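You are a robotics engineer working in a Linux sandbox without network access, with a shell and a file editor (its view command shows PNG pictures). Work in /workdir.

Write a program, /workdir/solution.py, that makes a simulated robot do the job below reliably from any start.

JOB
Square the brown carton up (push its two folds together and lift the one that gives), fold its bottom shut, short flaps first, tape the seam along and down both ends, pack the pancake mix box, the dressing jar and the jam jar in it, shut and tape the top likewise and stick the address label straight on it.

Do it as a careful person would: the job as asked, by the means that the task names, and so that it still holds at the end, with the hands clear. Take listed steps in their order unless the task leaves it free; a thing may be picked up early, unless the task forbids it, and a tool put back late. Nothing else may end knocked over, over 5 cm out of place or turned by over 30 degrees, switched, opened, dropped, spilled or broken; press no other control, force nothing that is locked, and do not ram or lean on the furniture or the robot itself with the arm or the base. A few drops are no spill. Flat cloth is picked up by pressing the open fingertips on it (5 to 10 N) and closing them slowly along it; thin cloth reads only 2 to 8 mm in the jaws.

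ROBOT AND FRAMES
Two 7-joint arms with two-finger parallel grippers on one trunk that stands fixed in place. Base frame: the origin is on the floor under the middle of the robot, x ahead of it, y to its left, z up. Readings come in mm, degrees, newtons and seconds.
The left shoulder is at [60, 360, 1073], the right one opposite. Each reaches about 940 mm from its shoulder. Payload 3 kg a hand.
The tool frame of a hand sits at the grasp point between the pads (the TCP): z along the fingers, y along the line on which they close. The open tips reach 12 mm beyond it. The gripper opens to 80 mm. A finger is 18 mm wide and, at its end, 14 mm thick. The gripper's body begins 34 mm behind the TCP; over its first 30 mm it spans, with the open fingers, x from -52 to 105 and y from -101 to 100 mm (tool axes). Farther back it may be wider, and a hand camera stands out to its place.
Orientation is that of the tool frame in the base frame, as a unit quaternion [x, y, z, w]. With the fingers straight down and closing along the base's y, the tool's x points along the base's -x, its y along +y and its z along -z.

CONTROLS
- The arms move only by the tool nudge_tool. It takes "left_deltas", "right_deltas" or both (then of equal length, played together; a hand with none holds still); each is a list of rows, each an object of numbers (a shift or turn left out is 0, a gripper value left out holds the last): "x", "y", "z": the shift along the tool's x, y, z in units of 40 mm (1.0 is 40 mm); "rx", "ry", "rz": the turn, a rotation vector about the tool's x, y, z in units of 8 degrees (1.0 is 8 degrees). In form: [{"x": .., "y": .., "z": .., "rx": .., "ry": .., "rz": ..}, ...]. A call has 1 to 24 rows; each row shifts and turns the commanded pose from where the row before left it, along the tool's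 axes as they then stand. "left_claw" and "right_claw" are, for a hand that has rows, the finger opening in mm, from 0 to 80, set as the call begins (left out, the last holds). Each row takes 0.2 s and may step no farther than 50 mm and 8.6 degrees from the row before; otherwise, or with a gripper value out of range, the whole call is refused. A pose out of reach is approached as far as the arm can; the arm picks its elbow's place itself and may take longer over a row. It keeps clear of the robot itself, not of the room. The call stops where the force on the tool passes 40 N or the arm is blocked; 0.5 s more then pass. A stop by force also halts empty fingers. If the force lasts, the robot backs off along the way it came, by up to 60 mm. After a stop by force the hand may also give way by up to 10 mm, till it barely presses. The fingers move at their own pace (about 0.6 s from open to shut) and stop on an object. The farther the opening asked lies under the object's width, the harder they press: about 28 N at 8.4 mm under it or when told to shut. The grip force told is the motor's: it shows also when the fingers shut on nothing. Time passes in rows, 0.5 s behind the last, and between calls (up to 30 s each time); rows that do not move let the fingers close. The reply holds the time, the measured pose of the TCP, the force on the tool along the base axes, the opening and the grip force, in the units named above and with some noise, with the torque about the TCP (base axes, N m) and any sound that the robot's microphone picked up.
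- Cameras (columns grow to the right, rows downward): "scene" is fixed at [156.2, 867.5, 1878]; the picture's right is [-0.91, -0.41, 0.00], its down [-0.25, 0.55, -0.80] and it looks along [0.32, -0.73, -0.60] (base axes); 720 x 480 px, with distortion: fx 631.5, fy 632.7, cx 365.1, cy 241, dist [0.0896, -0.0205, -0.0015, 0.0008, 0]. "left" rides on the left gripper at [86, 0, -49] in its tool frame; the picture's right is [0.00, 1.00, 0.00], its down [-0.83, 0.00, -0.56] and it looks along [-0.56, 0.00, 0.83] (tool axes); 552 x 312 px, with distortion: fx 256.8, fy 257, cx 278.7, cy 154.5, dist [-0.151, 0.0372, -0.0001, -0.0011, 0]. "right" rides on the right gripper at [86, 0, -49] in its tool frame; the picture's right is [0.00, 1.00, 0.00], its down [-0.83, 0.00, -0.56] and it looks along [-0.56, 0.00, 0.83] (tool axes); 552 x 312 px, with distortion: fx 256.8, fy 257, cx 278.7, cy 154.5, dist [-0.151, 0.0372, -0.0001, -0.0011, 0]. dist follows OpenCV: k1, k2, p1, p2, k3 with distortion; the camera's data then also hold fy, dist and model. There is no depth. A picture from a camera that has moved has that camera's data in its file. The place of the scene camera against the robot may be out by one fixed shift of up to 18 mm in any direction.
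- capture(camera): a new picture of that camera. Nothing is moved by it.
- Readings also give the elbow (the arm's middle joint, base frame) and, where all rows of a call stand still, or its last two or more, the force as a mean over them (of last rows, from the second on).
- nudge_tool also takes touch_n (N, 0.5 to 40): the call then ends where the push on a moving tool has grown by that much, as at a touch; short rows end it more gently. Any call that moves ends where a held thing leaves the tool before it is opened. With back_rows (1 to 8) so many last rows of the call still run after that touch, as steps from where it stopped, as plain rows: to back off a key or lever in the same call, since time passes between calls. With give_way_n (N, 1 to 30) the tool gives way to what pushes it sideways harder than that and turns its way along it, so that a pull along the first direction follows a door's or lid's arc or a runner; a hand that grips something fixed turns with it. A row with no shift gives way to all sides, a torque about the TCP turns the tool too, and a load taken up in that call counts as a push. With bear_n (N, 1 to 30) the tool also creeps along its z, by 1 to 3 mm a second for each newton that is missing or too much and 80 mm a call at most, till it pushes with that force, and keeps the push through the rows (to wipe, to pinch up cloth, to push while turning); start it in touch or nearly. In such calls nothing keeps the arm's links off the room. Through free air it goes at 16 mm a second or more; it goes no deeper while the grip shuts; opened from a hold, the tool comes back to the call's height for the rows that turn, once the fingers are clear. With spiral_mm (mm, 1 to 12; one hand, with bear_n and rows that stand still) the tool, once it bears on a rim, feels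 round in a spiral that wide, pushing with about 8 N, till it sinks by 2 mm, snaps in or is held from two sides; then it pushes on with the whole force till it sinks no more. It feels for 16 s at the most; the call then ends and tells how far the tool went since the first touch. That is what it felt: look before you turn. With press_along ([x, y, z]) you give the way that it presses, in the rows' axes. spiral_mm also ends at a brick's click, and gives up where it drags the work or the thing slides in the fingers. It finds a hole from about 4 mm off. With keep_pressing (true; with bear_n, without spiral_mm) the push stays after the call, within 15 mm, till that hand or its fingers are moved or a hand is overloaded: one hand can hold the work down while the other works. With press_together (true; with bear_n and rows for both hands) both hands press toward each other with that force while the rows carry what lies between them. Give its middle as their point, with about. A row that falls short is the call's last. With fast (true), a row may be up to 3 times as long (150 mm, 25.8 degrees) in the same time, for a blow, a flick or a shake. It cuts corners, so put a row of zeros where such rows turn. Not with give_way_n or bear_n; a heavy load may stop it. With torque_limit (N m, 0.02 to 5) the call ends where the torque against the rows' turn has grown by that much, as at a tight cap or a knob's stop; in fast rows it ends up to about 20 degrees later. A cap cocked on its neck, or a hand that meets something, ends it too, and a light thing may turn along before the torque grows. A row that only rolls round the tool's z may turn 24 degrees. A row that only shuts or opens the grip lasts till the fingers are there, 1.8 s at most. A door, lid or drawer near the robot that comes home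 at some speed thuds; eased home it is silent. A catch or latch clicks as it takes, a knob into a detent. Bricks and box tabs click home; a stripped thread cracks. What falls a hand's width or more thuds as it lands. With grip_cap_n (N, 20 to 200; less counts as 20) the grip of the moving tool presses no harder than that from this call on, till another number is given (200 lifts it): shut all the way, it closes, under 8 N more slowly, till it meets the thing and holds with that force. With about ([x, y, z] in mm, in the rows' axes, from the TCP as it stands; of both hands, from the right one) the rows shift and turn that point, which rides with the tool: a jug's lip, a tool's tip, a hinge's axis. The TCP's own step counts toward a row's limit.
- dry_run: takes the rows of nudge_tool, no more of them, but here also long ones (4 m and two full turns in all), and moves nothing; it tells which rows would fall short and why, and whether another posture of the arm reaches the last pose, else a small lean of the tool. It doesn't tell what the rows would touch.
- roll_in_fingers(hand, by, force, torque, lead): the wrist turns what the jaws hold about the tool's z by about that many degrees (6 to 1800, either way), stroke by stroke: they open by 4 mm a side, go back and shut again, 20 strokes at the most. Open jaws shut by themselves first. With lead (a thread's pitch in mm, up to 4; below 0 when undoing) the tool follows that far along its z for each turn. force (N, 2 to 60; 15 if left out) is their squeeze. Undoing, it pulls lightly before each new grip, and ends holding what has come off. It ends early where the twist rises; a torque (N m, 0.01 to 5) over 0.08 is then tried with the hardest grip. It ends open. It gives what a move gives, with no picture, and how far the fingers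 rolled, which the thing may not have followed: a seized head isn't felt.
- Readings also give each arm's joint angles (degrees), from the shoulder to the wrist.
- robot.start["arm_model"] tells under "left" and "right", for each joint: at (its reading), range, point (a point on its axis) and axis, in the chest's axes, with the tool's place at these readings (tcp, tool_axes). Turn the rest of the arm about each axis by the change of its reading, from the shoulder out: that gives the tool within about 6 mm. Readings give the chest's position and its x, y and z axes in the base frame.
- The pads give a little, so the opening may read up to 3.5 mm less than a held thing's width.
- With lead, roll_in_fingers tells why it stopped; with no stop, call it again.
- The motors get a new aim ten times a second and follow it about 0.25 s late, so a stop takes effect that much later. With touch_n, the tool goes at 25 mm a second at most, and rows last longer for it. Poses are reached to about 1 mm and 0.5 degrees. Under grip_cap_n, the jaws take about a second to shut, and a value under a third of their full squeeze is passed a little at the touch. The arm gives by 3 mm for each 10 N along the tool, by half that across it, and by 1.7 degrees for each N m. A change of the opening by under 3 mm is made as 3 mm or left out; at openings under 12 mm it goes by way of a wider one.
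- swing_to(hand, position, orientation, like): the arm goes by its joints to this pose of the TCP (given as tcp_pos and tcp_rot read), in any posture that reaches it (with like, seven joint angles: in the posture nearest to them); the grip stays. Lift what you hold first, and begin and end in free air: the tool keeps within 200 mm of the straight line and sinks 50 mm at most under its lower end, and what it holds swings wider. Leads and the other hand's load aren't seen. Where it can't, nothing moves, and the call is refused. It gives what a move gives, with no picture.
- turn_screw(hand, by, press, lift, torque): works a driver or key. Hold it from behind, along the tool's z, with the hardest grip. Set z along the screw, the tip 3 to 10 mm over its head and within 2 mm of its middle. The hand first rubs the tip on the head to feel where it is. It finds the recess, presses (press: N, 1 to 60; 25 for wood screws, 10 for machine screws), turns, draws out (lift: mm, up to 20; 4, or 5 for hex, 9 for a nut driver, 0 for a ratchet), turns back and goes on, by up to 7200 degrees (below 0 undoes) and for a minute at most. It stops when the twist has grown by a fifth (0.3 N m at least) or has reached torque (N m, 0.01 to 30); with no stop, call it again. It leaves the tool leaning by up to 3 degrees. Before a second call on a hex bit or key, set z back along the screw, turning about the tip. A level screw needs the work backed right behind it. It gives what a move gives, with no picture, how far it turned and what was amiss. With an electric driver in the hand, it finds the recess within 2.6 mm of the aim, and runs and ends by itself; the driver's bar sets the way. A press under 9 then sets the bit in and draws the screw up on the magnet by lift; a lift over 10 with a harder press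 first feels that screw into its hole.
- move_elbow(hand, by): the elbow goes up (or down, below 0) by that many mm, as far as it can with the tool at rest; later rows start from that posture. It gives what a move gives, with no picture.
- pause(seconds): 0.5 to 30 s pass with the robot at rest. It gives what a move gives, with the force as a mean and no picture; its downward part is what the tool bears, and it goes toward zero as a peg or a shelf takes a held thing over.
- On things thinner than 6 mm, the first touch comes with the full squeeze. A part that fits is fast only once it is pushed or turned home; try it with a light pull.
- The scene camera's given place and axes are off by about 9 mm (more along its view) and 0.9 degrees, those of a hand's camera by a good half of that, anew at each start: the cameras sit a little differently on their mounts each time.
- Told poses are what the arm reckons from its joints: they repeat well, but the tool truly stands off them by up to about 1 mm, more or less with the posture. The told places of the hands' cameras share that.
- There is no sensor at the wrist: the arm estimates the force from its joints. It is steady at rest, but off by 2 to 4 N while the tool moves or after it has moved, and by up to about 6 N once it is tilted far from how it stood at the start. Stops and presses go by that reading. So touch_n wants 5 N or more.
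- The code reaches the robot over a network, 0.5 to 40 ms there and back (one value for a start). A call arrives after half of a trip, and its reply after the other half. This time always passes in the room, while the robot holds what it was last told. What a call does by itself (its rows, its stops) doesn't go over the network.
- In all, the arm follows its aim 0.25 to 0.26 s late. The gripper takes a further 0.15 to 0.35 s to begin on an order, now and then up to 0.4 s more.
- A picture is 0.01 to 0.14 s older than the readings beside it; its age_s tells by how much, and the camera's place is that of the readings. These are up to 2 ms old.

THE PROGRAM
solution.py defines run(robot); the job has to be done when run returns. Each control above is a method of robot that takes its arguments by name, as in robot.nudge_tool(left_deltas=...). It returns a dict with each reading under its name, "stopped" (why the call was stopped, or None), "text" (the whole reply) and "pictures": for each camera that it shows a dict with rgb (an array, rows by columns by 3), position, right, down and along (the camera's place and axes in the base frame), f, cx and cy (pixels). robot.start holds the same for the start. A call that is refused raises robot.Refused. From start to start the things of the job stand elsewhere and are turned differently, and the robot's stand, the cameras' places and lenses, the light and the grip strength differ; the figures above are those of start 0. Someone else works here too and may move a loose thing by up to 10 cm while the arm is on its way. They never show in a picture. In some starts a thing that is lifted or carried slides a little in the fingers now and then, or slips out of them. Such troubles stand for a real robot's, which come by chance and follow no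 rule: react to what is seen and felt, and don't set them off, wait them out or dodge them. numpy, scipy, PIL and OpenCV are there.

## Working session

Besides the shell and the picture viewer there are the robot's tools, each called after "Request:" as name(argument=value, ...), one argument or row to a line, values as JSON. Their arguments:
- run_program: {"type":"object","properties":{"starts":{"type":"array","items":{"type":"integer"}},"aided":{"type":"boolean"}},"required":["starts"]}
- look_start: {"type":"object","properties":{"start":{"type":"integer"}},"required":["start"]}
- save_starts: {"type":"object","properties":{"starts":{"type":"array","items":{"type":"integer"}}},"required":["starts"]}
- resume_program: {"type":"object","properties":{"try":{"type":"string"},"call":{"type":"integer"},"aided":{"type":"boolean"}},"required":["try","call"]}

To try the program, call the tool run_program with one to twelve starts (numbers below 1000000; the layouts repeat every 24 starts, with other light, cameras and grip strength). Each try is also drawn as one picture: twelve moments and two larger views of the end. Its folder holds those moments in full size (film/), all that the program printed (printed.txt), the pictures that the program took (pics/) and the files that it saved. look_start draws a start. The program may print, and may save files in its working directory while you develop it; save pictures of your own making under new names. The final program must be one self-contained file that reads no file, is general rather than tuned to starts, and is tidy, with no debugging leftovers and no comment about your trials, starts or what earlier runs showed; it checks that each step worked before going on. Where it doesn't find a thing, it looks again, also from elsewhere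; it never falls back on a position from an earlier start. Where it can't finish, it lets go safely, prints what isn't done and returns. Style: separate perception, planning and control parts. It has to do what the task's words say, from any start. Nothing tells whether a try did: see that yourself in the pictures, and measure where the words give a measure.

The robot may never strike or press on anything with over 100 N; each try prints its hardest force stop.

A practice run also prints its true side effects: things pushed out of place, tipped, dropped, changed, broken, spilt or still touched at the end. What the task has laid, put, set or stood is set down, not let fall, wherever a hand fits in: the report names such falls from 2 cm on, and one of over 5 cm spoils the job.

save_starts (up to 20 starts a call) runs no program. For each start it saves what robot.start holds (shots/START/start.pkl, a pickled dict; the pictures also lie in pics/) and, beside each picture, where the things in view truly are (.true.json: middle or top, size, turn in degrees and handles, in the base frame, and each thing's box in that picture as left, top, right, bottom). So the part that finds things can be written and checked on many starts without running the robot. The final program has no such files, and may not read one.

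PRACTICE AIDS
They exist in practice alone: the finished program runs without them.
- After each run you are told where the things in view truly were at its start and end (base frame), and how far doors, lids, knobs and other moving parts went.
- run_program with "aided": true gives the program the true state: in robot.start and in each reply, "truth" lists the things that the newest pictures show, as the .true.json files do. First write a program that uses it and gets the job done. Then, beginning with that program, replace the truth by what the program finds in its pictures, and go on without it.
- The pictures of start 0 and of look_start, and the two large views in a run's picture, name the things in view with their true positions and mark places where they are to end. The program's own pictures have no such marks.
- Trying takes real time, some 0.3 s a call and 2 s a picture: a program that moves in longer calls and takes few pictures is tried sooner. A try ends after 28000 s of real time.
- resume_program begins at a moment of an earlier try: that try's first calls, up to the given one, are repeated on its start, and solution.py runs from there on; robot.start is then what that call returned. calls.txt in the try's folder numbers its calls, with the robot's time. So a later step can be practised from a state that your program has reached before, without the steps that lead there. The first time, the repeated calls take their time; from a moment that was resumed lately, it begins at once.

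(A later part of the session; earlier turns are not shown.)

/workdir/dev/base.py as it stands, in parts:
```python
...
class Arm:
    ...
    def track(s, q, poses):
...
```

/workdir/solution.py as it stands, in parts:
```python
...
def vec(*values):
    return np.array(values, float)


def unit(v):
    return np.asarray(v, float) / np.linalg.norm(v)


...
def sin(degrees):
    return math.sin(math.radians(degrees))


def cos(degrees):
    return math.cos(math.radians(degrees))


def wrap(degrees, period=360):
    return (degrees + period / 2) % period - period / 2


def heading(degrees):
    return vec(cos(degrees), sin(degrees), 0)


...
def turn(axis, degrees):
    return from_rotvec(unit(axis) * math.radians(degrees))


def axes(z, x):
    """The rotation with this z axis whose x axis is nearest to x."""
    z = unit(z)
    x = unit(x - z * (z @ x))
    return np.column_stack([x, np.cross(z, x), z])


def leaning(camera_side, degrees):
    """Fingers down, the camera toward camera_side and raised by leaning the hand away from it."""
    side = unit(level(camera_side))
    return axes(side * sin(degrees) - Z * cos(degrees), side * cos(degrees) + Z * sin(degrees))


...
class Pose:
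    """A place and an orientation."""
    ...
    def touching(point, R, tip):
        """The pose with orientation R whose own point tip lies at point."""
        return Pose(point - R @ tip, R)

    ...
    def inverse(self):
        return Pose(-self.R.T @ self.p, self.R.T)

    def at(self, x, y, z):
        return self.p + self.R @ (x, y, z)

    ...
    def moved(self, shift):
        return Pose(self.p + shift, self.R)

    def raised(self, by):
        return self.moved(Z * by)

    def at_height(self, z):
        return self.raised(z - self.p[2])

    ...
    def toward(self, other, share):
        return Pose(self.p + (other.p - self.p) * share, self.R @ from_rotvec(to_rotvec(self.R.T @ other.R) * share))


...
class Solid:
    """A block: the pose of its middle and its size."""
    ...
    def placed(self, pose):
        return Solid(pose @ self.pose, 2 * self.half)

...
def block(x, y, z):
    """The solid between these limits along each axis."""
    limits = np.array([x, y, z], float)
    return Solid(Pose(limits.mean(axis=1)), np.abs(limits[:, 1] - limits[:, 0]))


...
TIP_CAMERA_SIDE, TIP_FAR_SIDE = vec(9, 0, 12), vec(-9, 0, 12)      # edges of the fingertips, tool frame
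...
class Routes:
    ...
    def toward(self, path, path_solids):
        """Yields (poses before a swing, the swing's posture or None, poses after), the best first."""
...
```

```bash
cd /workdir
cat > src/15_things.py <<'EOF'
# ---------------------------------------------------------------------------------------------
# The shapes of the things
# ---------------------------------------------------------------------------------------------

CARD, LENGTH, WIDTH, FLAP = 3.5, 210, 150, 75.5
LONG_HINGE, SHORT_HINGE = 50.5, 47.0            # from the middle of the walls
RIGHT, FAR, LEFT, NEAR = range(4)               # the walls; left and right are the long ones
ON_FLAPS, ON_BOTTOM = LONG_HINGE + FLAP, LONG_HINGE + CARD / 2      # height of the middle over the table
SHUT = (90, 90, 90, 90)


class Carton:
    """The carton: x along its long walls, y across them, z toward the flaps that are worked on."""

    def __init__(self, pose, upper=(0, 0, 0, 0), lower=(0, 0, 0, 0), skew=90):
        self.pose, self.upper, self.lower, self.skew = pose, tuple(upper), tuple(lower), skew

    def changed(self, **values):
        return Carton(**{**vars(self), **values})

    def with_flap(self, wall, angle):
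        return self.changed(upper=[angle if k == wall else old for k, old in enumerate(self.upper)])

    @staticmethod
    def lying(floor, skew):
        """The carton on the long wall whose middle is floor, with its z toward -x of floor."""
        return Carton(floor @ Pose((0, 0, WIDTH / 2 + CARD), np.column_stack([-Y, Z, -X])), skew=skew)

    def floor(self):
        """The frame on the table under a lying carton."""
        return self.pose @ Carton.lying(Pose((0, 0, 0)), 90).pose.inverse()

    def lid(self):
        """The frame in the middle of the upper face of the shut carton."""
        return self.pose @ Pose((0, 0, ON_BOTTOM))

    def wall(self, k):
        """The middle of a wall: y outward, z along the tube."""
        first, rise = vec(-LENGTH / 2, -WIDTH / 2, 0), heading(self.skew) * WIDTH
        ring = [first, first + LENGTH * X, first + LENGTH * X + rise, first + rise]
        along = unit(ring[(k + 1) % 4] - ring[k])
        outward = np.cross(along, Z)
        middle = (ring[k] + ring[(k + 1) % 4]) / 2 + outward * CARD / 2
        return self.pose @ Pose(middle, np.column_stack([-along, outward, Z]))

    def flap(self, k, angle=None, end=1):
        """The middle of a flap's hinge: y along its outer face's normal, z toward its free edge."""
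        angle = (self.upper if end > 0 else self.lower)[k] if angle is None else angle
        hinge = SHORT_HINGE if k % 2 else LONG_HINGE
        return self.wall(k) @ Pose((0, 0, end * hinge), turn(Y, 90 - 90 * end) @ turn(X, angle))

    def solids(self):
        plates = []
        for k in range(4):
            half, hinge = (WIDTH / 2, SHORT_HINGE) if k % 2 else (LENGTH / 2, LONG_HINGE)
            plates.append(block((-half, half), (-CARD / 2, CARD / 2), (-hinge, hinge)).placed(self.wall(k)))
            plates += [block((2 - half, half - 2), (-CARD / 2, CARD / 2), (0, FLAP)).placed(self.flap(k, end=end))
                       for end in (1, -1)]
        return plates


# The other things have their frame on the table under their middle.
PANCAKE, DRESSING, JAM, GUN, FEEDER, LEAFLET, TABLE, CARTON = (
    'pancake mix box', 'dressing jar', 'jam jar', 'tape gun', 'label feeder', 'leaflet', 'table', 'carton')
GOODS = (PANCAKE, DRESSING, JAM)
PANCAKE_SIZE, JAR_RADIUS, JAR_HEIGHT = (105, 54, 42), 25, 65
GUN_HUB, GUN_ROLLER, GUN_GRIP = vec(37.5, 12.5, 53), vec(141.5, -49, 27), vec(-42, -17, 29)
ROLLER_RADIUS = 12.5
FEEDER_HEIGHT, LABEL_LENGTH, LABEL_WIDTH = 75, 114, 76
LABEL_END = vec(-83, 0, FEEDER_HEIGHT)          # the middle of the label's free end, in the feeder's frame
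TABLE_DEPTH, TABLE_WIDTH = 497, 947             # x of the table points from its near edge to the wall
JAR_SHAPE = [Solid(Pose((0, 0, JAR_HEIGHT / 2), turn(Z, angle)), (2 * JAR_RADIUS, 26, JAR_HEIGHT)) for angle in (0, 60, 120)]
SHAPES = {
    PANCAKE: [Solid(Pose((0, 0, PANCAKE_SIZE[2] / 2)), PANCAKE_SIZE)],
    DRESSING: JAR_SHAPE,
    JAM: JAR_SHAPE,
    GUN: [Solid(Pose(GUN_HUB * (1, 1, 0) + 28 * Z, turn(Z, angle)), (106, 54, 56)) for angle in (0, 60, 120)]
    + [block((-153, -20), (-29, -5), (12, 46)), block((70, 154), (-62, -18), (0, 54))],
    FEEDER: [block((-59, 59), (-60, 60), (0, FEEDER_HEIGHT)), block((-84, 0), (-38, 38), (FEEDER_HEIGHT - 3, FEEDER_HEIGHT + 3))],
    LEAFLET: [Solid(Pose((10, 0, 145), turn(Y, 22)), (14, 420, 316)), block((-68, 68), (-210, 210), (0, 25))],
    TABLE: [block((-TABLE_DEPTH / 2, TABLE_DEPTH / 2), (-TABLE_WIDTH / 2, TABLE_WIDTH / 2), (-60, 0)),
            block((TABLE_DEPTH / 2, 900), (-2000, 2000), (-740, 1500))],
}


EOF
cat > src/40_plans.py <<'EOF'
# =============================================================================================
# Planning: the paths of the steps
# =============================================================================================

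SIDES = {'left': 1, 'right': -1}
LONG_WALLS = {'left': LEFT, 'right': RIGHT}


def ramp(x, xs, ys):
    return float(np.interp(x, xs, ys))


def span(first, last, step):
    return np.linspace(first, last, 1 + max(1, math.ceil(abs(last - first) / step)))


def by_hand(pairs):
    return {hand: [pair[hand] for pair in pairs] for hand in pairs[0]}


# ---- squaring the carton up

def fold_grip(floor, skew, left_push, right_push):
    """Fingertips in the notches of both folds.  The left hand leans out as the wall rises toward its camera."""
    lean = ramp(skew, (15, 30, 45, 60, 70, 90), (10, 12, 25, 38, 45, 63))
    left_height = max(CARD, 1.5 + 18 * sin(lean), 2 + 61 * sin(lean) - 56 * cos(lean))
    crease = floor.at(0, -LENGTH / 2, CARD)
    left = crease + floor.y * math.sqrt(LENGTH ** 2 - (left_height - CARD) ** 2) + Z * (left_height - CARD)
    right = crease + (Z * sin(skew) - floor.y * cos(skew)) * (WIDTH - right_push)
    return {'left': Pose.touching(left + unit(right - left) * left_push, leaning(-floor.y, lean), TIP_CAMERA_SIDE),
            'right': Pose.touching(right, leaning(floor.y, 10), TIP_CAMERA_SIDE)}


def fold_approach(floor):
    apart = fold_grip(floor, 2, -7, -7)
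    return {hand: [pose.raised(110), pose.raised(12), pose] for hand, pose in apart.items()}


def fold_lift(start, goal):
    """The folds are pushed together and the right one is lifted, while the carton is slid to its goal."""
    pairs = [fold_grip(start, 2, 8, 8)]
    for skew in span(6, 90, 4):
        push = ramp(skew, (6, 15, 30, 45, 70, 78), (8, 6, 4, 3, 3, 1))
        pairs.append(fold_grip(start.toward(goal, ramp(skew, (20, 86), (0, 1))), skew, push, push))
    return by_hand(pairs + [fold_grip(goal, 90, 1, 4)])


def fold_release(floor):
    pose = fold_grip(floor, 90, 1, 4)['left']
    return [pose.moved(floor.y * 8 - Z * 3), pose.moved(floor.y * 22 - Z * 2), pose.moved(floor.y * 45 + Z * 60),
            pose.moved(floor.y * 60 + Z * 200)]


def fold_arc(floor, first, last):
    """The right fingertips alone carry their fold on, bearing on it so that the carton stays put."""
    return [fold_grip(floor, skew, 0, ramp(skew, (90, 115, 133), (4, 2.5, 1.5)) if last > first else -1)['right']
            for skew in span(first, last, 4)]


# ---- standing it up

def flap_pinch(carton, yaw, camera):
    """A level hand on the edge of the uppermost flap of the lying tube."""
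    flap = carton.flap(LEFT)
    pointing = turn(Z, yaw) @ -flap.z
    return Pose(flap.at(0, 0, FLAP - 11), axes(pointing, camera * np.cross(Z, pointing)))


def standing_up(carton, place):
    """The carton's poses from lying to standing on its flaps at a place."""
    floor, poses = carton.floor(), []
    swivel = wrap(place.yaw - floor.yaw + 90, 180)
    swivel += 180 if swivel < 0 else 0
    for share in np.linspace(0, 1, 13):
        tip = 90 * ramp(share, (0, 0.7), (0, 1))
        under = (WIDTH / 2 + CARD) * cos(tip) + ON_FLAPS * sin(tip)
        middle = floor.p + (place.p - floor.p) * share + Z * (under + 25)
        poses.append(Pose(middle, turn(Z, swivel * ramp(share, (0.1, 1), (0, 1))) @ turn(floor.y, tip) @ carton.pose.R))
    return poses + [poses[-1].raised(-19), poses[-1].raised(-26.5)]


# ---- folding the flaps

def short_fold(carton, wall, angle, press):
    """The shut right fingertips ride on the free edge of a short flap."""
    inward = -carton.wall(wall).y
    edge = carton.flap(wall, min(angle, 90)).at(0, CARD / 2, FLAP) + carton.pose.y * 15 - inward * 6
    sunk = press + 56 * math.tan(math.radians(max(0, angle - 90)))
    return Pose.touching(edge - Z * sunk, leaning(carton.pose.y, 28), TIP_FAR_SIDE)


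def short_folding(carton, wall):
    first = carton.upper[wall]
    touch = short_fold(carton, wall, first, 0)
    fold = [short_fold(carton, wall, angle, ramp(angle, (-30, 0, 20, 45, 90), (3, 4.5, 4.5, 2, 0.5)))
            for angle in span(first, 110, 5)]
    back = [short_fold(carton, wall, angle, -2) for angle in span(100, 40, 10)]
    return [touch.raised(35), touch.raised(4)], fold, back + [back[-1].raised(40)]


def short_hold(carton):
    """The open right fingertips hold both short flaps down."""
    return Pose.touching(carton.pose.at(0, 15, SHORT_HINGE + CARD / 2 - 0.5), leaning(carton.pose.y, 28), TIP_FAR_SIDE)


def long_fold(carton, hand, angle, press):
    """Shut fingertips ride on the free edge of a long flap; the left ones keep clear of the holding hand."""
    along, out, back = (-85, 35, 35) if hand == 'left' else (0, 30, 5)
    box, wall = carton.pose, LONG_WALLS[hand]
    pointing = -Z - carton.wall(wall).y * math.tan(math.radians(out)) + box.x * math.tan(math.radians(back))
    edge = carton.flap(wall, angle).at(0, CARD / 2, FLAP) + box.x * along
    return Pose.touching(edge - Z * press, axes(pointing, -box.x), TIP_CAMERA_SIDE)


def long_folding(carton, hand, first, last):
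    return [long_fold(carton, hand, angle, ramp(angle, (-30, 0, 20, 45, 90), (3, 4.5, 5.5, 2.5, 0)))
            for angle in span(first, last, 5)]


def long_leaving(carton, hand):
    back = [long_fold(carton, hand, angle, -2) for angle in span(80, 30, 10)]
    return back + [back[-1].raised(50)]


def seam_press(carton, depth=7):
    """The left fingertips astride the seam."""
    lid = carton.lid()
    forward = turn(Z, -35) @ lid.x
    return Pose.touching(lid.at(-35, 0, -depth), axes(forward * sin(25) - Z * cos(25), -forward), TIP_CAMERA_SIDE)


def side_press(carton, depth=9):
    """The left fingertips on the left flap, beside the gun's track."""
    lid = carton.lid()
    return Pose.touching(lid.at(20, 52, -depth), leaning(lid.y, -45), TIP_CAMERA_SIDE)


# ---- turning it over

def wall_press(middle, side, angle, cone, press):
    """Fingertips on a long wall; the wrist points toward the robot at angle 0 and straight up at 90."""
    outward = side * middle.y
    wrist = outward * sin(cone) + (Z * sin(angle) - middle.x * cos(angle)) * cos(cone)
    return Pose.touching(middle.p + outward * (WIDTH / 2 + CARD - press), axes(-wrist, outward), TIP_FAR_SIDE)


def squeeze(middle, turned, press):
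    """The left fingertips are a pivot; the open right ones turn the carton about it."""
    return {'left': wall_press(middle, 1, 75, 50, press), 'right': wall_press(middle, -1, 35 + turned, 45, press)}


def quarter_turn(start, goal, below, beside):
    """Both hands' poses for a quarter turn; the carton reaches below and beside the pivot by so much."""
    pairs = [squeeze(start, 0, 4), squeeze(start.raised(12), 0, 4)]
    for turned in span(0, 90, 7.5):
        height = start.p[2] - below + below * cos(turned) + beside * sin(turned) + 14
        pairs.append(squeeze(start.toward(goal, turned / 90).at_height(height), turned, 4))
    return by_hand(pairs + [squeeze(goal.raised(5), 90, 4), squeeze(goal.raised(-0.5), 90, 4)])


# ---- opening the top out for packing

def flap_push(flap, R, reach, face):
    """The fingertips' nearest edge on a flap's inner (-1) or outer (+1) face."""
    tip = min((TIP_CAMERA_SIDE, TIP_FAR_SIDE), key=lambda tip: face * (R @ tip) @ flap.y)
    return Pose.touching(flap.at(0, face * CARD / 2, reach), R, tip)


def long_spread(carton, angle):
    lean = ramp(-angle, (0, 40, 90), (22, 20, 8))
    return {hand: flap_push(carton.flap(wall, angle), leaning(carton.wall(wall).y, -lean), 63, -1)
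            for hand, wall in LONG_WALLS.items()}


def short_spread(carton, angle):
    return {hand: flap_push(carton.flap(wall, angle), leaning(-carton.pose.x, lean), 58, -1)
            for hand, wall, lean in (('left', NEAR, -18), ('right', FAR, -3))}


def long_gather(carton, angle, lean=35):
    """The fingers lift the spread long flaps by their edges, then push on their outer faces."""
    poses = {}
    for hand, wall in LONG_WALLS.items():
        flap, R = carton.flap(wall, angle), leaning(carton.wall(wall).y, -lean)
        poses[hand] = (Pose.touching(flap.at(0, CARD / 2, FLAP), R, TIP_FAR_SIDE - 14 * Z) if angle < -lean
                       else Pose.touching(flap.at(0, CARD / 2, FLAP - 14), R, TIP_FAR_SIDE))
    return poses


# ---- taping

GUN_HOLD = Pose(GUN_GRIP, axes(-Z, -X))


def gun_pose(lid, along, height, pitch):
    """The gun with its roller's middle at this place over the seam, its handle raised by pitch."""
    forward, up = lid.x * cos(pitch) - Z * sin(pitch), lid.x * sin(pitch) + Z * cos(pitch)
    return Pose.touching(lid.at(along, 0, height), np.column_stack([forward, up, np.cross(forward, up)]), GUN_ROLLER)


def tape_track(bite=4.5, down=56):
    """Stretches of (along, height, pitch) of the roller: up the far end, along the seam, down the near end."""
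    end, gap = LENGTH / 2 + CARD, ROLLER_RADIUS - bite
    far = [(end + gap, height, 100) for height in span(-down, 0, 10)]
    far += [(end + ramp(a, (0, 90), (gap, 11)) * cos(a), ramp(a, (0, 90), (gap, 11)) * sin(a), 100 - a * 25 / 90)
            for a in span(15, 90, 15)]
    top = [(along, 11, ramp(along, (-end, end), (35, 75))) for along in span(end, -end, 12)]
    near = [(-end - ramp(a, (0, 90), (11, gap)) * sin(a), ramp(a, (0, 90), (11, gap)) * cos(a), 35 - a * 50 / 90)
            for a in span(10, 90, 10)]
    near += [(-end - gap, height, -15) for height in span(-8, -down, 10)]
    return far, top, near


def cutting_track(down=56):
    """The roller backs off the near end and the handle rises, till the blade faces the wall."""
    return [(-135, -down, pitch) for pitch in span(-15, 55, 7)]


class Room:
    """What is known to stand where."""

    def __init__(self):
        self.places = {}
        self.carton = None

    def solids(self, *but):
        found = [solid.placed(pose) for name, pose in self.places.items() if name not in but for solid in SHAPES[name]]
        return found + (self.carton.solids() if self.carton and CARTON not in but else [])


EOF
sed -n '/^def run/,$p' runs/039_start11/solution.py; sed -n '/^def run/,$p' runs/042_start11/solution.py;  sed -n '/^def run/,$p' runs/043_start11/solution.py
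```

```text
def run(robot):
    b = Bot(robot); sync(b); b.cap()
    bx = Box((615.5, -208.5), 5, 918); G = lambda *a: rollpose(bx, *a)
    b.cmd['right'] = G(60, 12, 75)
    travel(b, 'left', [sidepose(bx, 20, 40), sidepose(bx, 20, 0)], via=[[560, -80, 1040]], claw=40)
    b.move('left', *sidepose(bx, 20, 5), step=10); b.move('left', *sidepose(bx, 20, -4), step=2)
    def s(tag): b.take(robot.pause(seconds=0.5)); b.cap(); t = b.T['brown carton']; print(tag, b.pose('right')[0], b.F('right'), b.last['right_width'], b.F('left'), t['centre'], t['yaw'], t['tilt'])
    s('held')
    for x, p in [(0, 65), (-60, 50), (-105, 35)]:
        b.move('right', *G(x, 12, p), step=5, turn=2); s('top %d' % x)
    b.go(step=3, turn=3, right=[G(-108.5 - r * math.cos(a), 1 + r * math.sin(a), p) for a, r, p in zip(np.radians([75, 55, 35, 15, 0]), (12, 12, 12, 12, 12), (28, 18, 8, -5, -15))]); s('corner')
    for z in (-25, -50):
        b.move('right', *G(-120, z, -15), step=3); s('down %d' % z)
    for p in (10, 25, 40, 55):
        b.move('right', *G(-120, -50, p), step=8, turn=3); s('tilt %d' % p)
    b.move('right', *G(-150, -50, 55), step=3); s('off')
def run(robot):
    b = Bot(robot); sync(b); b.cap()
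    bx = Box((615.5, -208.5), 5, 918); G = lambda *a: rollpose(bx, *a)
    b.cmd['right'] = G(-105, 12, 35); b.cmd['left'] = sidepose(bx, 20, -4)
    b.move('left', *sidepose(bx, 20, -9), step=2)
    def s(tag): b.take(robot.pause(seconds=0.5)); b.cap(); t = b.T['brown carton']; print(tag, b.pose('right')[0], b.F('right'), b.last['right_width'], b.F('left'), t['centre'], t['yaw'], t['tilt'])
    s('held')
    b.go(step=3, turn=3, right=[G(-108.5 - r * math.cos(a), 1 + r * math.sin(a), p) for a, r, p in zip(np.radians([75, 55, 35, 15, 0]), (12, 12, 12, 11, 10), (28, 18, 8, -5, -15))]); s('corner')
    for z in (-10, -20, -30, -40, -50, -60):
        b.move('right', *G(-117, z, -15), step=3); s('down %d' % z)
    for p in (25, 35, 40, 45, 50):
        b.move('right', *G(-121, -55, p), step=8, turn=3); s('tilt %d' % p)
    b.move('right', *G(-150, -55, 50), step=3); s('off')
def run(robot):
    b = Bot(robot)
    b.move('right', [520, -615, 900], frame([0.3, 0, -1], x=[-1, 0, 0])); b.cap('right')
    L = np.array(b.T['address label']['centre']); print(b.T['address label'], b.T.get('label feeder'))
    travel(b, 'left', [(A(560, -230, 900), frame([0.3, -0.75, -1], x=[0, 1, 0]))], via=[[500, 100, 1050]])
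    b.look('left', A(600, -330, 850), [650, -615, 815], [-1, 0, 0]) if 0 else None
    e = L + [-57, 0, 0]; a = math.radians(30)
    R = frame([math.cos(a), 0, -math.sin(a)], x=[0, -1, 0])
    def s(tag): b.cap('left'); b.cap(); t = b.T['address label']; print(tag, b.pose('right')[0], b.F('right'), b.last['right_width'], t['centre'], t['yaw'], t['tilt'], t['size'], t['foot_top_z'])
    p = e + [6, 0, 0]
    travel(b, 'right', [(p - R[:, 2] * 40, R), (p, R)], via=[[520, -615, 900]], claw=30); s('pre')
    b.move('right', p, R, step=5); s('at')
    b.grip('right', 0); s('grip')
    for d in [(0, 0, 10), (0, 0, 25), (5, 0, 50), (10, 0, 80), (10, 0, 130)]:
        b.move('right', p + d, R, step=5); s(str(d))
```

```bash
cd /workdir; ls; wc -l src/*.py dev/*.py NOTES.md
```

```text
NOTES.md
__pycache__
dev
pics
runs
shots
solution.py
src
start0
tmp
  179 src/10_geometry.py
   85 src/15_things.py
  208 src/30_arms.py
  230 src/40_plans.py
  126 src/50_body.py
  186 dev/base.py
   92 dev/box.py
   20 dev/cam.py
   29 dev/harness.py
   48 dev/kin.py
   48 NOTES.md
 1251 total
```

```bash
cd /workdir; cat src/10_geometry.py src/15_things.py
```

```text
"""Square up a flat carton, tape its bottom, pack three goods, tape its top and label it.

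Parts: geometry, perception, planning, control.  Units: mm, degrees, newtons; base frame.
"""
import itertools
import math

import cv2
import numpy as np

# =============================================================================================
# Geometry
# =============================================================================================

X, Y, Z = np.eye(3)
HANDS = ('left', 'right')


class Trouble(Exception):
    """A step did not work out."""


def vec(*values):
    return np.array(values, float)


def unit(v):
    return np.asarray(v, float) / np.linalg.norm(v)


def level(v):
    return vec(v[0], v[1], 0)


def sin(degrees):
    return math.sin(math.radians(degrees))


def cos(degrees):
    return math.cos(math.radians(degrees))


def wrap(degrees, period=360):
    return (degrees + period / 2) % period - period / 2


def heading(degrees):
    return vec(cos(degrees), sin(degrees), 0)


def bearing(v):
    return math.degrees(math.atan2(v[1], v[0]))


def from_rotvec(radians):
    return cv2.Rodrigues(np.asarray(radians, float))[0]


def to_rotvec(R):
    return cv2.Rodrigues(np.ascontiguousarray(R))[0].ravel()


def turn(axis, degrees):
    return from_rotvec(unit(axis) * math.radians(degrees))


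def axes(z, x):
    """The rotation with this z axis whose x axis is nearest to x."""
    z = unit(z)
    x = unit(x - z * (z @ x))
    return np.column_stack([x, np.cross(z, x), z])


def leaning(camera_side, degrees):
    """Fingers down, the camera toward camera_side and raised by leaning the hand away from it."""
    side = unit(level(camera_side))
    return axes(side * sin(degrees) - Z * cos(degrees), side * cos(degrees) + Z * sin(degrees))


DOWN = leaning(-X, 0)


class Pose:
    """A place and an orientation."""

    def __init__(self, p, R=np.eye(3)):
        self.p, self.R = np.asarray(p, float), R

    @staticmethod
    def upright(p, yaw):
        return Pose(p, turn(Z, yaw))

    @staticmethod
    def touching(point, R, tip):
        """The pose with orientation R whose own point tip lies at point."""
        return Pose(point - R @ tip, R)

    x = property(lambda self: self.R[:, 0])
    y = property(lambda self: self.R[:, 1])
    z = property(lambda self: self.R[:, 2])
    yaw = property(lambda self: bearing(self.x))

    def __matmul__(self, other):
        return Pose(self.p + self.R @ other.p, self.R @ other.R)

    def inverse(self):
        return Pose(-self.R.T @ self.p, self.R.T)

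    def at(self, x, y, z):
        return self.p + self.R @ (x, y, z)

    def outer(self, points):
        return np.asarray(points) @ self.R.T + self.p

    def inner(self, points):
        return (np.asarray(points) - self.p) @ self.R

    def moved(self, shift):
        return Pose(self.p + shift, self.R)

    def raised(self, by):
        return self.moved(Z * by)

    def at_height(self, z):
        return self.raised(z - self.p[2])

    def backed(self, by):
        return self.moved(-self.z * by)

    def angle_to(self, other):
        return math.degrees(np.linalg.norm(to_rotvec(self.R.T @ other.R)))

    def distance_to(self, other):
        return float(np.linalg.norm(self.p - other.p))

    def toward(self, other, share):
        return Pose(self.p + (other.p - self.p) * share, self.R @ from_rotvec(to_rotvec(self.R.T @ other.R) * share))


def subdivide(paths, step, swivel):
    """Fills in equally long lists of poses, in step with each other; their first poses are left out."""
    filled = [[] for _ in paths]
    for k in range(1, len(paths[0])):
        count = max(max(1, math.ceil(path[k - 1].distance_to(path[k]) / step),
                        math.ceil(path[k - 1].angle_to(path[k]) / swivel)) for path in paths)
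        for path, out in zip(paths, filled):
            out += [path[k - 1].toward(path[k], i / count) for i in range(1, count + 1)]
    return filled


class Solid:
    """A block: the pose of its middle and its size."""

    def __init__(self, pose, size):
        self.pose, self.half = pose, np.asarray(size, float) / 2

    def placed(self, pose):
        return Solid(pose @ self.pose, 2 * self.half)

    def corners(self):
        return self.pose.outer(np.array(list(itertools.product((-1, 1), repeat=3))) * self.half)

    def distance(self, points):
        out = np.abs(self.pose.inner(points)) - self.half
        return np.linalg.norm(np.maximum(out, 0), axis=-1) + np.minimum(out.max(axis=-1), 0)

    def surface(self, spacing=25):
        """Points all over the block's faces."""
        ticks = [np.linspace(-h, h, 1 + math.ceil(2 * h / spacing)) for h in self.half]
        grid = np.stack(np.meshgrid(*ticks), -1).reshape(-1, 3)
        return self.pose.outer(grid[(np.abs(grid) >= self.half - 1e-6).any(axis=1)])


def block(x, y, z):
    """The solid between these limits along each axis."""
    limits = np.array([x, y, z], float)
    return Solid(Pose(limits.mean(axis=1)), np.abs(limits[:, 1] - limits[:, 0]))


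# ---------------------------------------------------------------------------------------------
# The shapes of the things
# ---------------------------------------------------------------------------------------------

CARD, LENGTH, WIDTH, FLAP = 3.5, 210, 150, 75.5
LONG_HINGE, SHORT_HINGE = 50.5, 47.0            # from the middle of the walls
RIGHT, FAR, LEFT, NEAR = range(4)               # the walls; left and right are the long ones
ON_FLAPS, ON_BOTTOM = LONG_HINGE + FLAP, LONG_HINGE + CARD / 2      # height of the middle over the table
SHUT = (90, 90, 90, 90)


class Carton:
    """The carton: x along its long walls, y across them, z toward the flaps that are worked on."""

    def __init__(self, pose, upper=(0, 0, 0, 0), lower=(0, 0, 0, 0), skew=90):
        self.pose, self.upper, self.lower, self.skew = pose, tuple(upper), tuple(lower), skew

    def changed(self, **values):
        return Carton(**{**vars(self), **values})

    def with_flap(self, wall, angle):
        return self.changed(upper=[angle if k == wall else old for k, old in enumerate(self.upper)])

    @staticmethod
    def lying(floor, skew):
        """The carton on the long wall whose middle is floor, with its z toward -x of floor."""
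        return Carton(floor @ Pose((0, 0, WIDTH / 2 + CARD), np.column_stack([-Y, Z, -X])), skew=skew)

    def floor(self):
        """The frame on the table under a lying carton."""
        return self.pose @ Carton.lying(Pose((0, 0, 0)), 90).pose.inverse()

    def lid(self):
        """The frame in the middle of the upper face of the shut carton."""
        return self.pose @ Pose((0, 0, ON_BOTTOM))

    def wall(self, k):
        """The middle of a wall: y outward, z along the tube."""
        first, rise = vec(-LENGTH / 2, -WIDTH / 2, 0), heading(self.skew) * WIDTH
        ring = [first, first + LENGTH * X, first + LENGTH * X + rise, first + rise]
        along = unit(ring[(k + 1) % 4] - ring[k])
        outward = np.cross(along, Z)
        middle = (ring[k] + ring[(k + 1) % 4]) / 2 + outward * CARD / 2
        return self.pose @ Pose(middle, np.column_stack([-along, outward, Z]))

    def flap(self, k, angle=None, end=1):
        """The middle of a flap's hinge: y along its outer face's normal, z toward its free edge."""
        angle = (self.upper if end > 0 else self.lower)[k] if angle is None else angle
        hinge = SHORT_HINGE if k % 2 else LONG_HINGE
        return self.wall(k) @ Pose((0, 0, end * hinge), turn(Y, 90 - 90 * end) @ turn(X, angle))

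    def solids(self):
        plates = []
        for k in range(4):
            half, hinge = (WIDTH / 2, SHORT_HINGE) if k % 2 else (LENGTH / 2, LONG_HINGE)
            plates.append(block((-half, half), (-CARD / 2, CARD / 2), (-hinge, hinge)).placed(self.wall(k)))
            plates += [block((2 - half, half - 2), (-CARD / 2, CARD / 2), (0, FLAP)).placed(self.flap(k, end=end))
                       for end in (1, -1)]
        return plates


# The other things have their frame on the table under their middle.
PANCAKE, DRESSING, JAM, GUN, FEEDER, LEAFLET, TABLE, CARTON = (
    'pancake mix box', 'dressing jar', 'jam jar', 'tape gun', 'label feeder', 'leaflet', 'table', 'carton')
GOODS = (PANCAKE, DRESSING, JAM)
PANCAKE_SIZE, JAR_RADIUS, JAR_HEIGHT = (105, 54, 42), 25, 65
GUN_HUB, GUN_ROLLER, GUN_GRIP = vec(37.5, 12.5, 53), vec(141.5, -49, 27), vec(-42, -17, 29)
ROLLER_RADIUS = 12.5
FEEDER_HEIGHT, LABEL_LENGTH, LABEL_WIDTH = 75, 114, 76
LABEL_END = vec(-83, 0, FEEDER_HEIGHT)          # the middle of the label's free end, in the feeder's frame
TABLE_DEPTH, TABLE_WIDTH = 497, 947             # x of the table points from its near edge to the wall
JAR_SHAPE = [Solid(Pose((0, 0, JAR_HEIGHT / 2), turn(Z, angle)), (2 * JAR_RADIUS, 26, JAR_HEIGHT)) for angle in (0, 60, 120)]
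SHAPES = {
    PANCAKE: [Solid(Pose((0, 0, PANCAKE_SIZE[2] / 2)), PANCAKE_SIZE)],
    DRESSING: JAR_SHAPE,
    JAM: JAR_SHAPE,
    GUN: [Solid(Pose(GUN_HUB * (1, 1, 0) + 28 * Z, turn(Z, angle)), (106, 54, 56)) for angle in (0, 60, 120)]
    + [block((-153, -20), (-29, -5), (12, 46)), block((70, 154), (-62, -18), (0, 54))],
    FEEDER: [block((-59, 59), (-60, 60), (0, FEEDER_HEIGHT)), block((-84, 0), (-38, 38), (FEEDER_HEIGHT - 3, FEEDER_HEIGHT + 3))],
    LEAFLET: [Solid(Pose((10, 0, 145), turn(Y, 22)), (14, 420, 316)), block((-68, 68), (-210, 210), (0, 25))],
    TABLE: [block((-TABLE_DEPTH / 2, TABLE_DEPTH / 2), (-TABLE_WIDTH / 2, TABLE_WIDTH / 2), (-60, 0)),
            block((TABLE_DEPTH / 2, 900), (-2000, 2000), (-740, 1500))],
}
```

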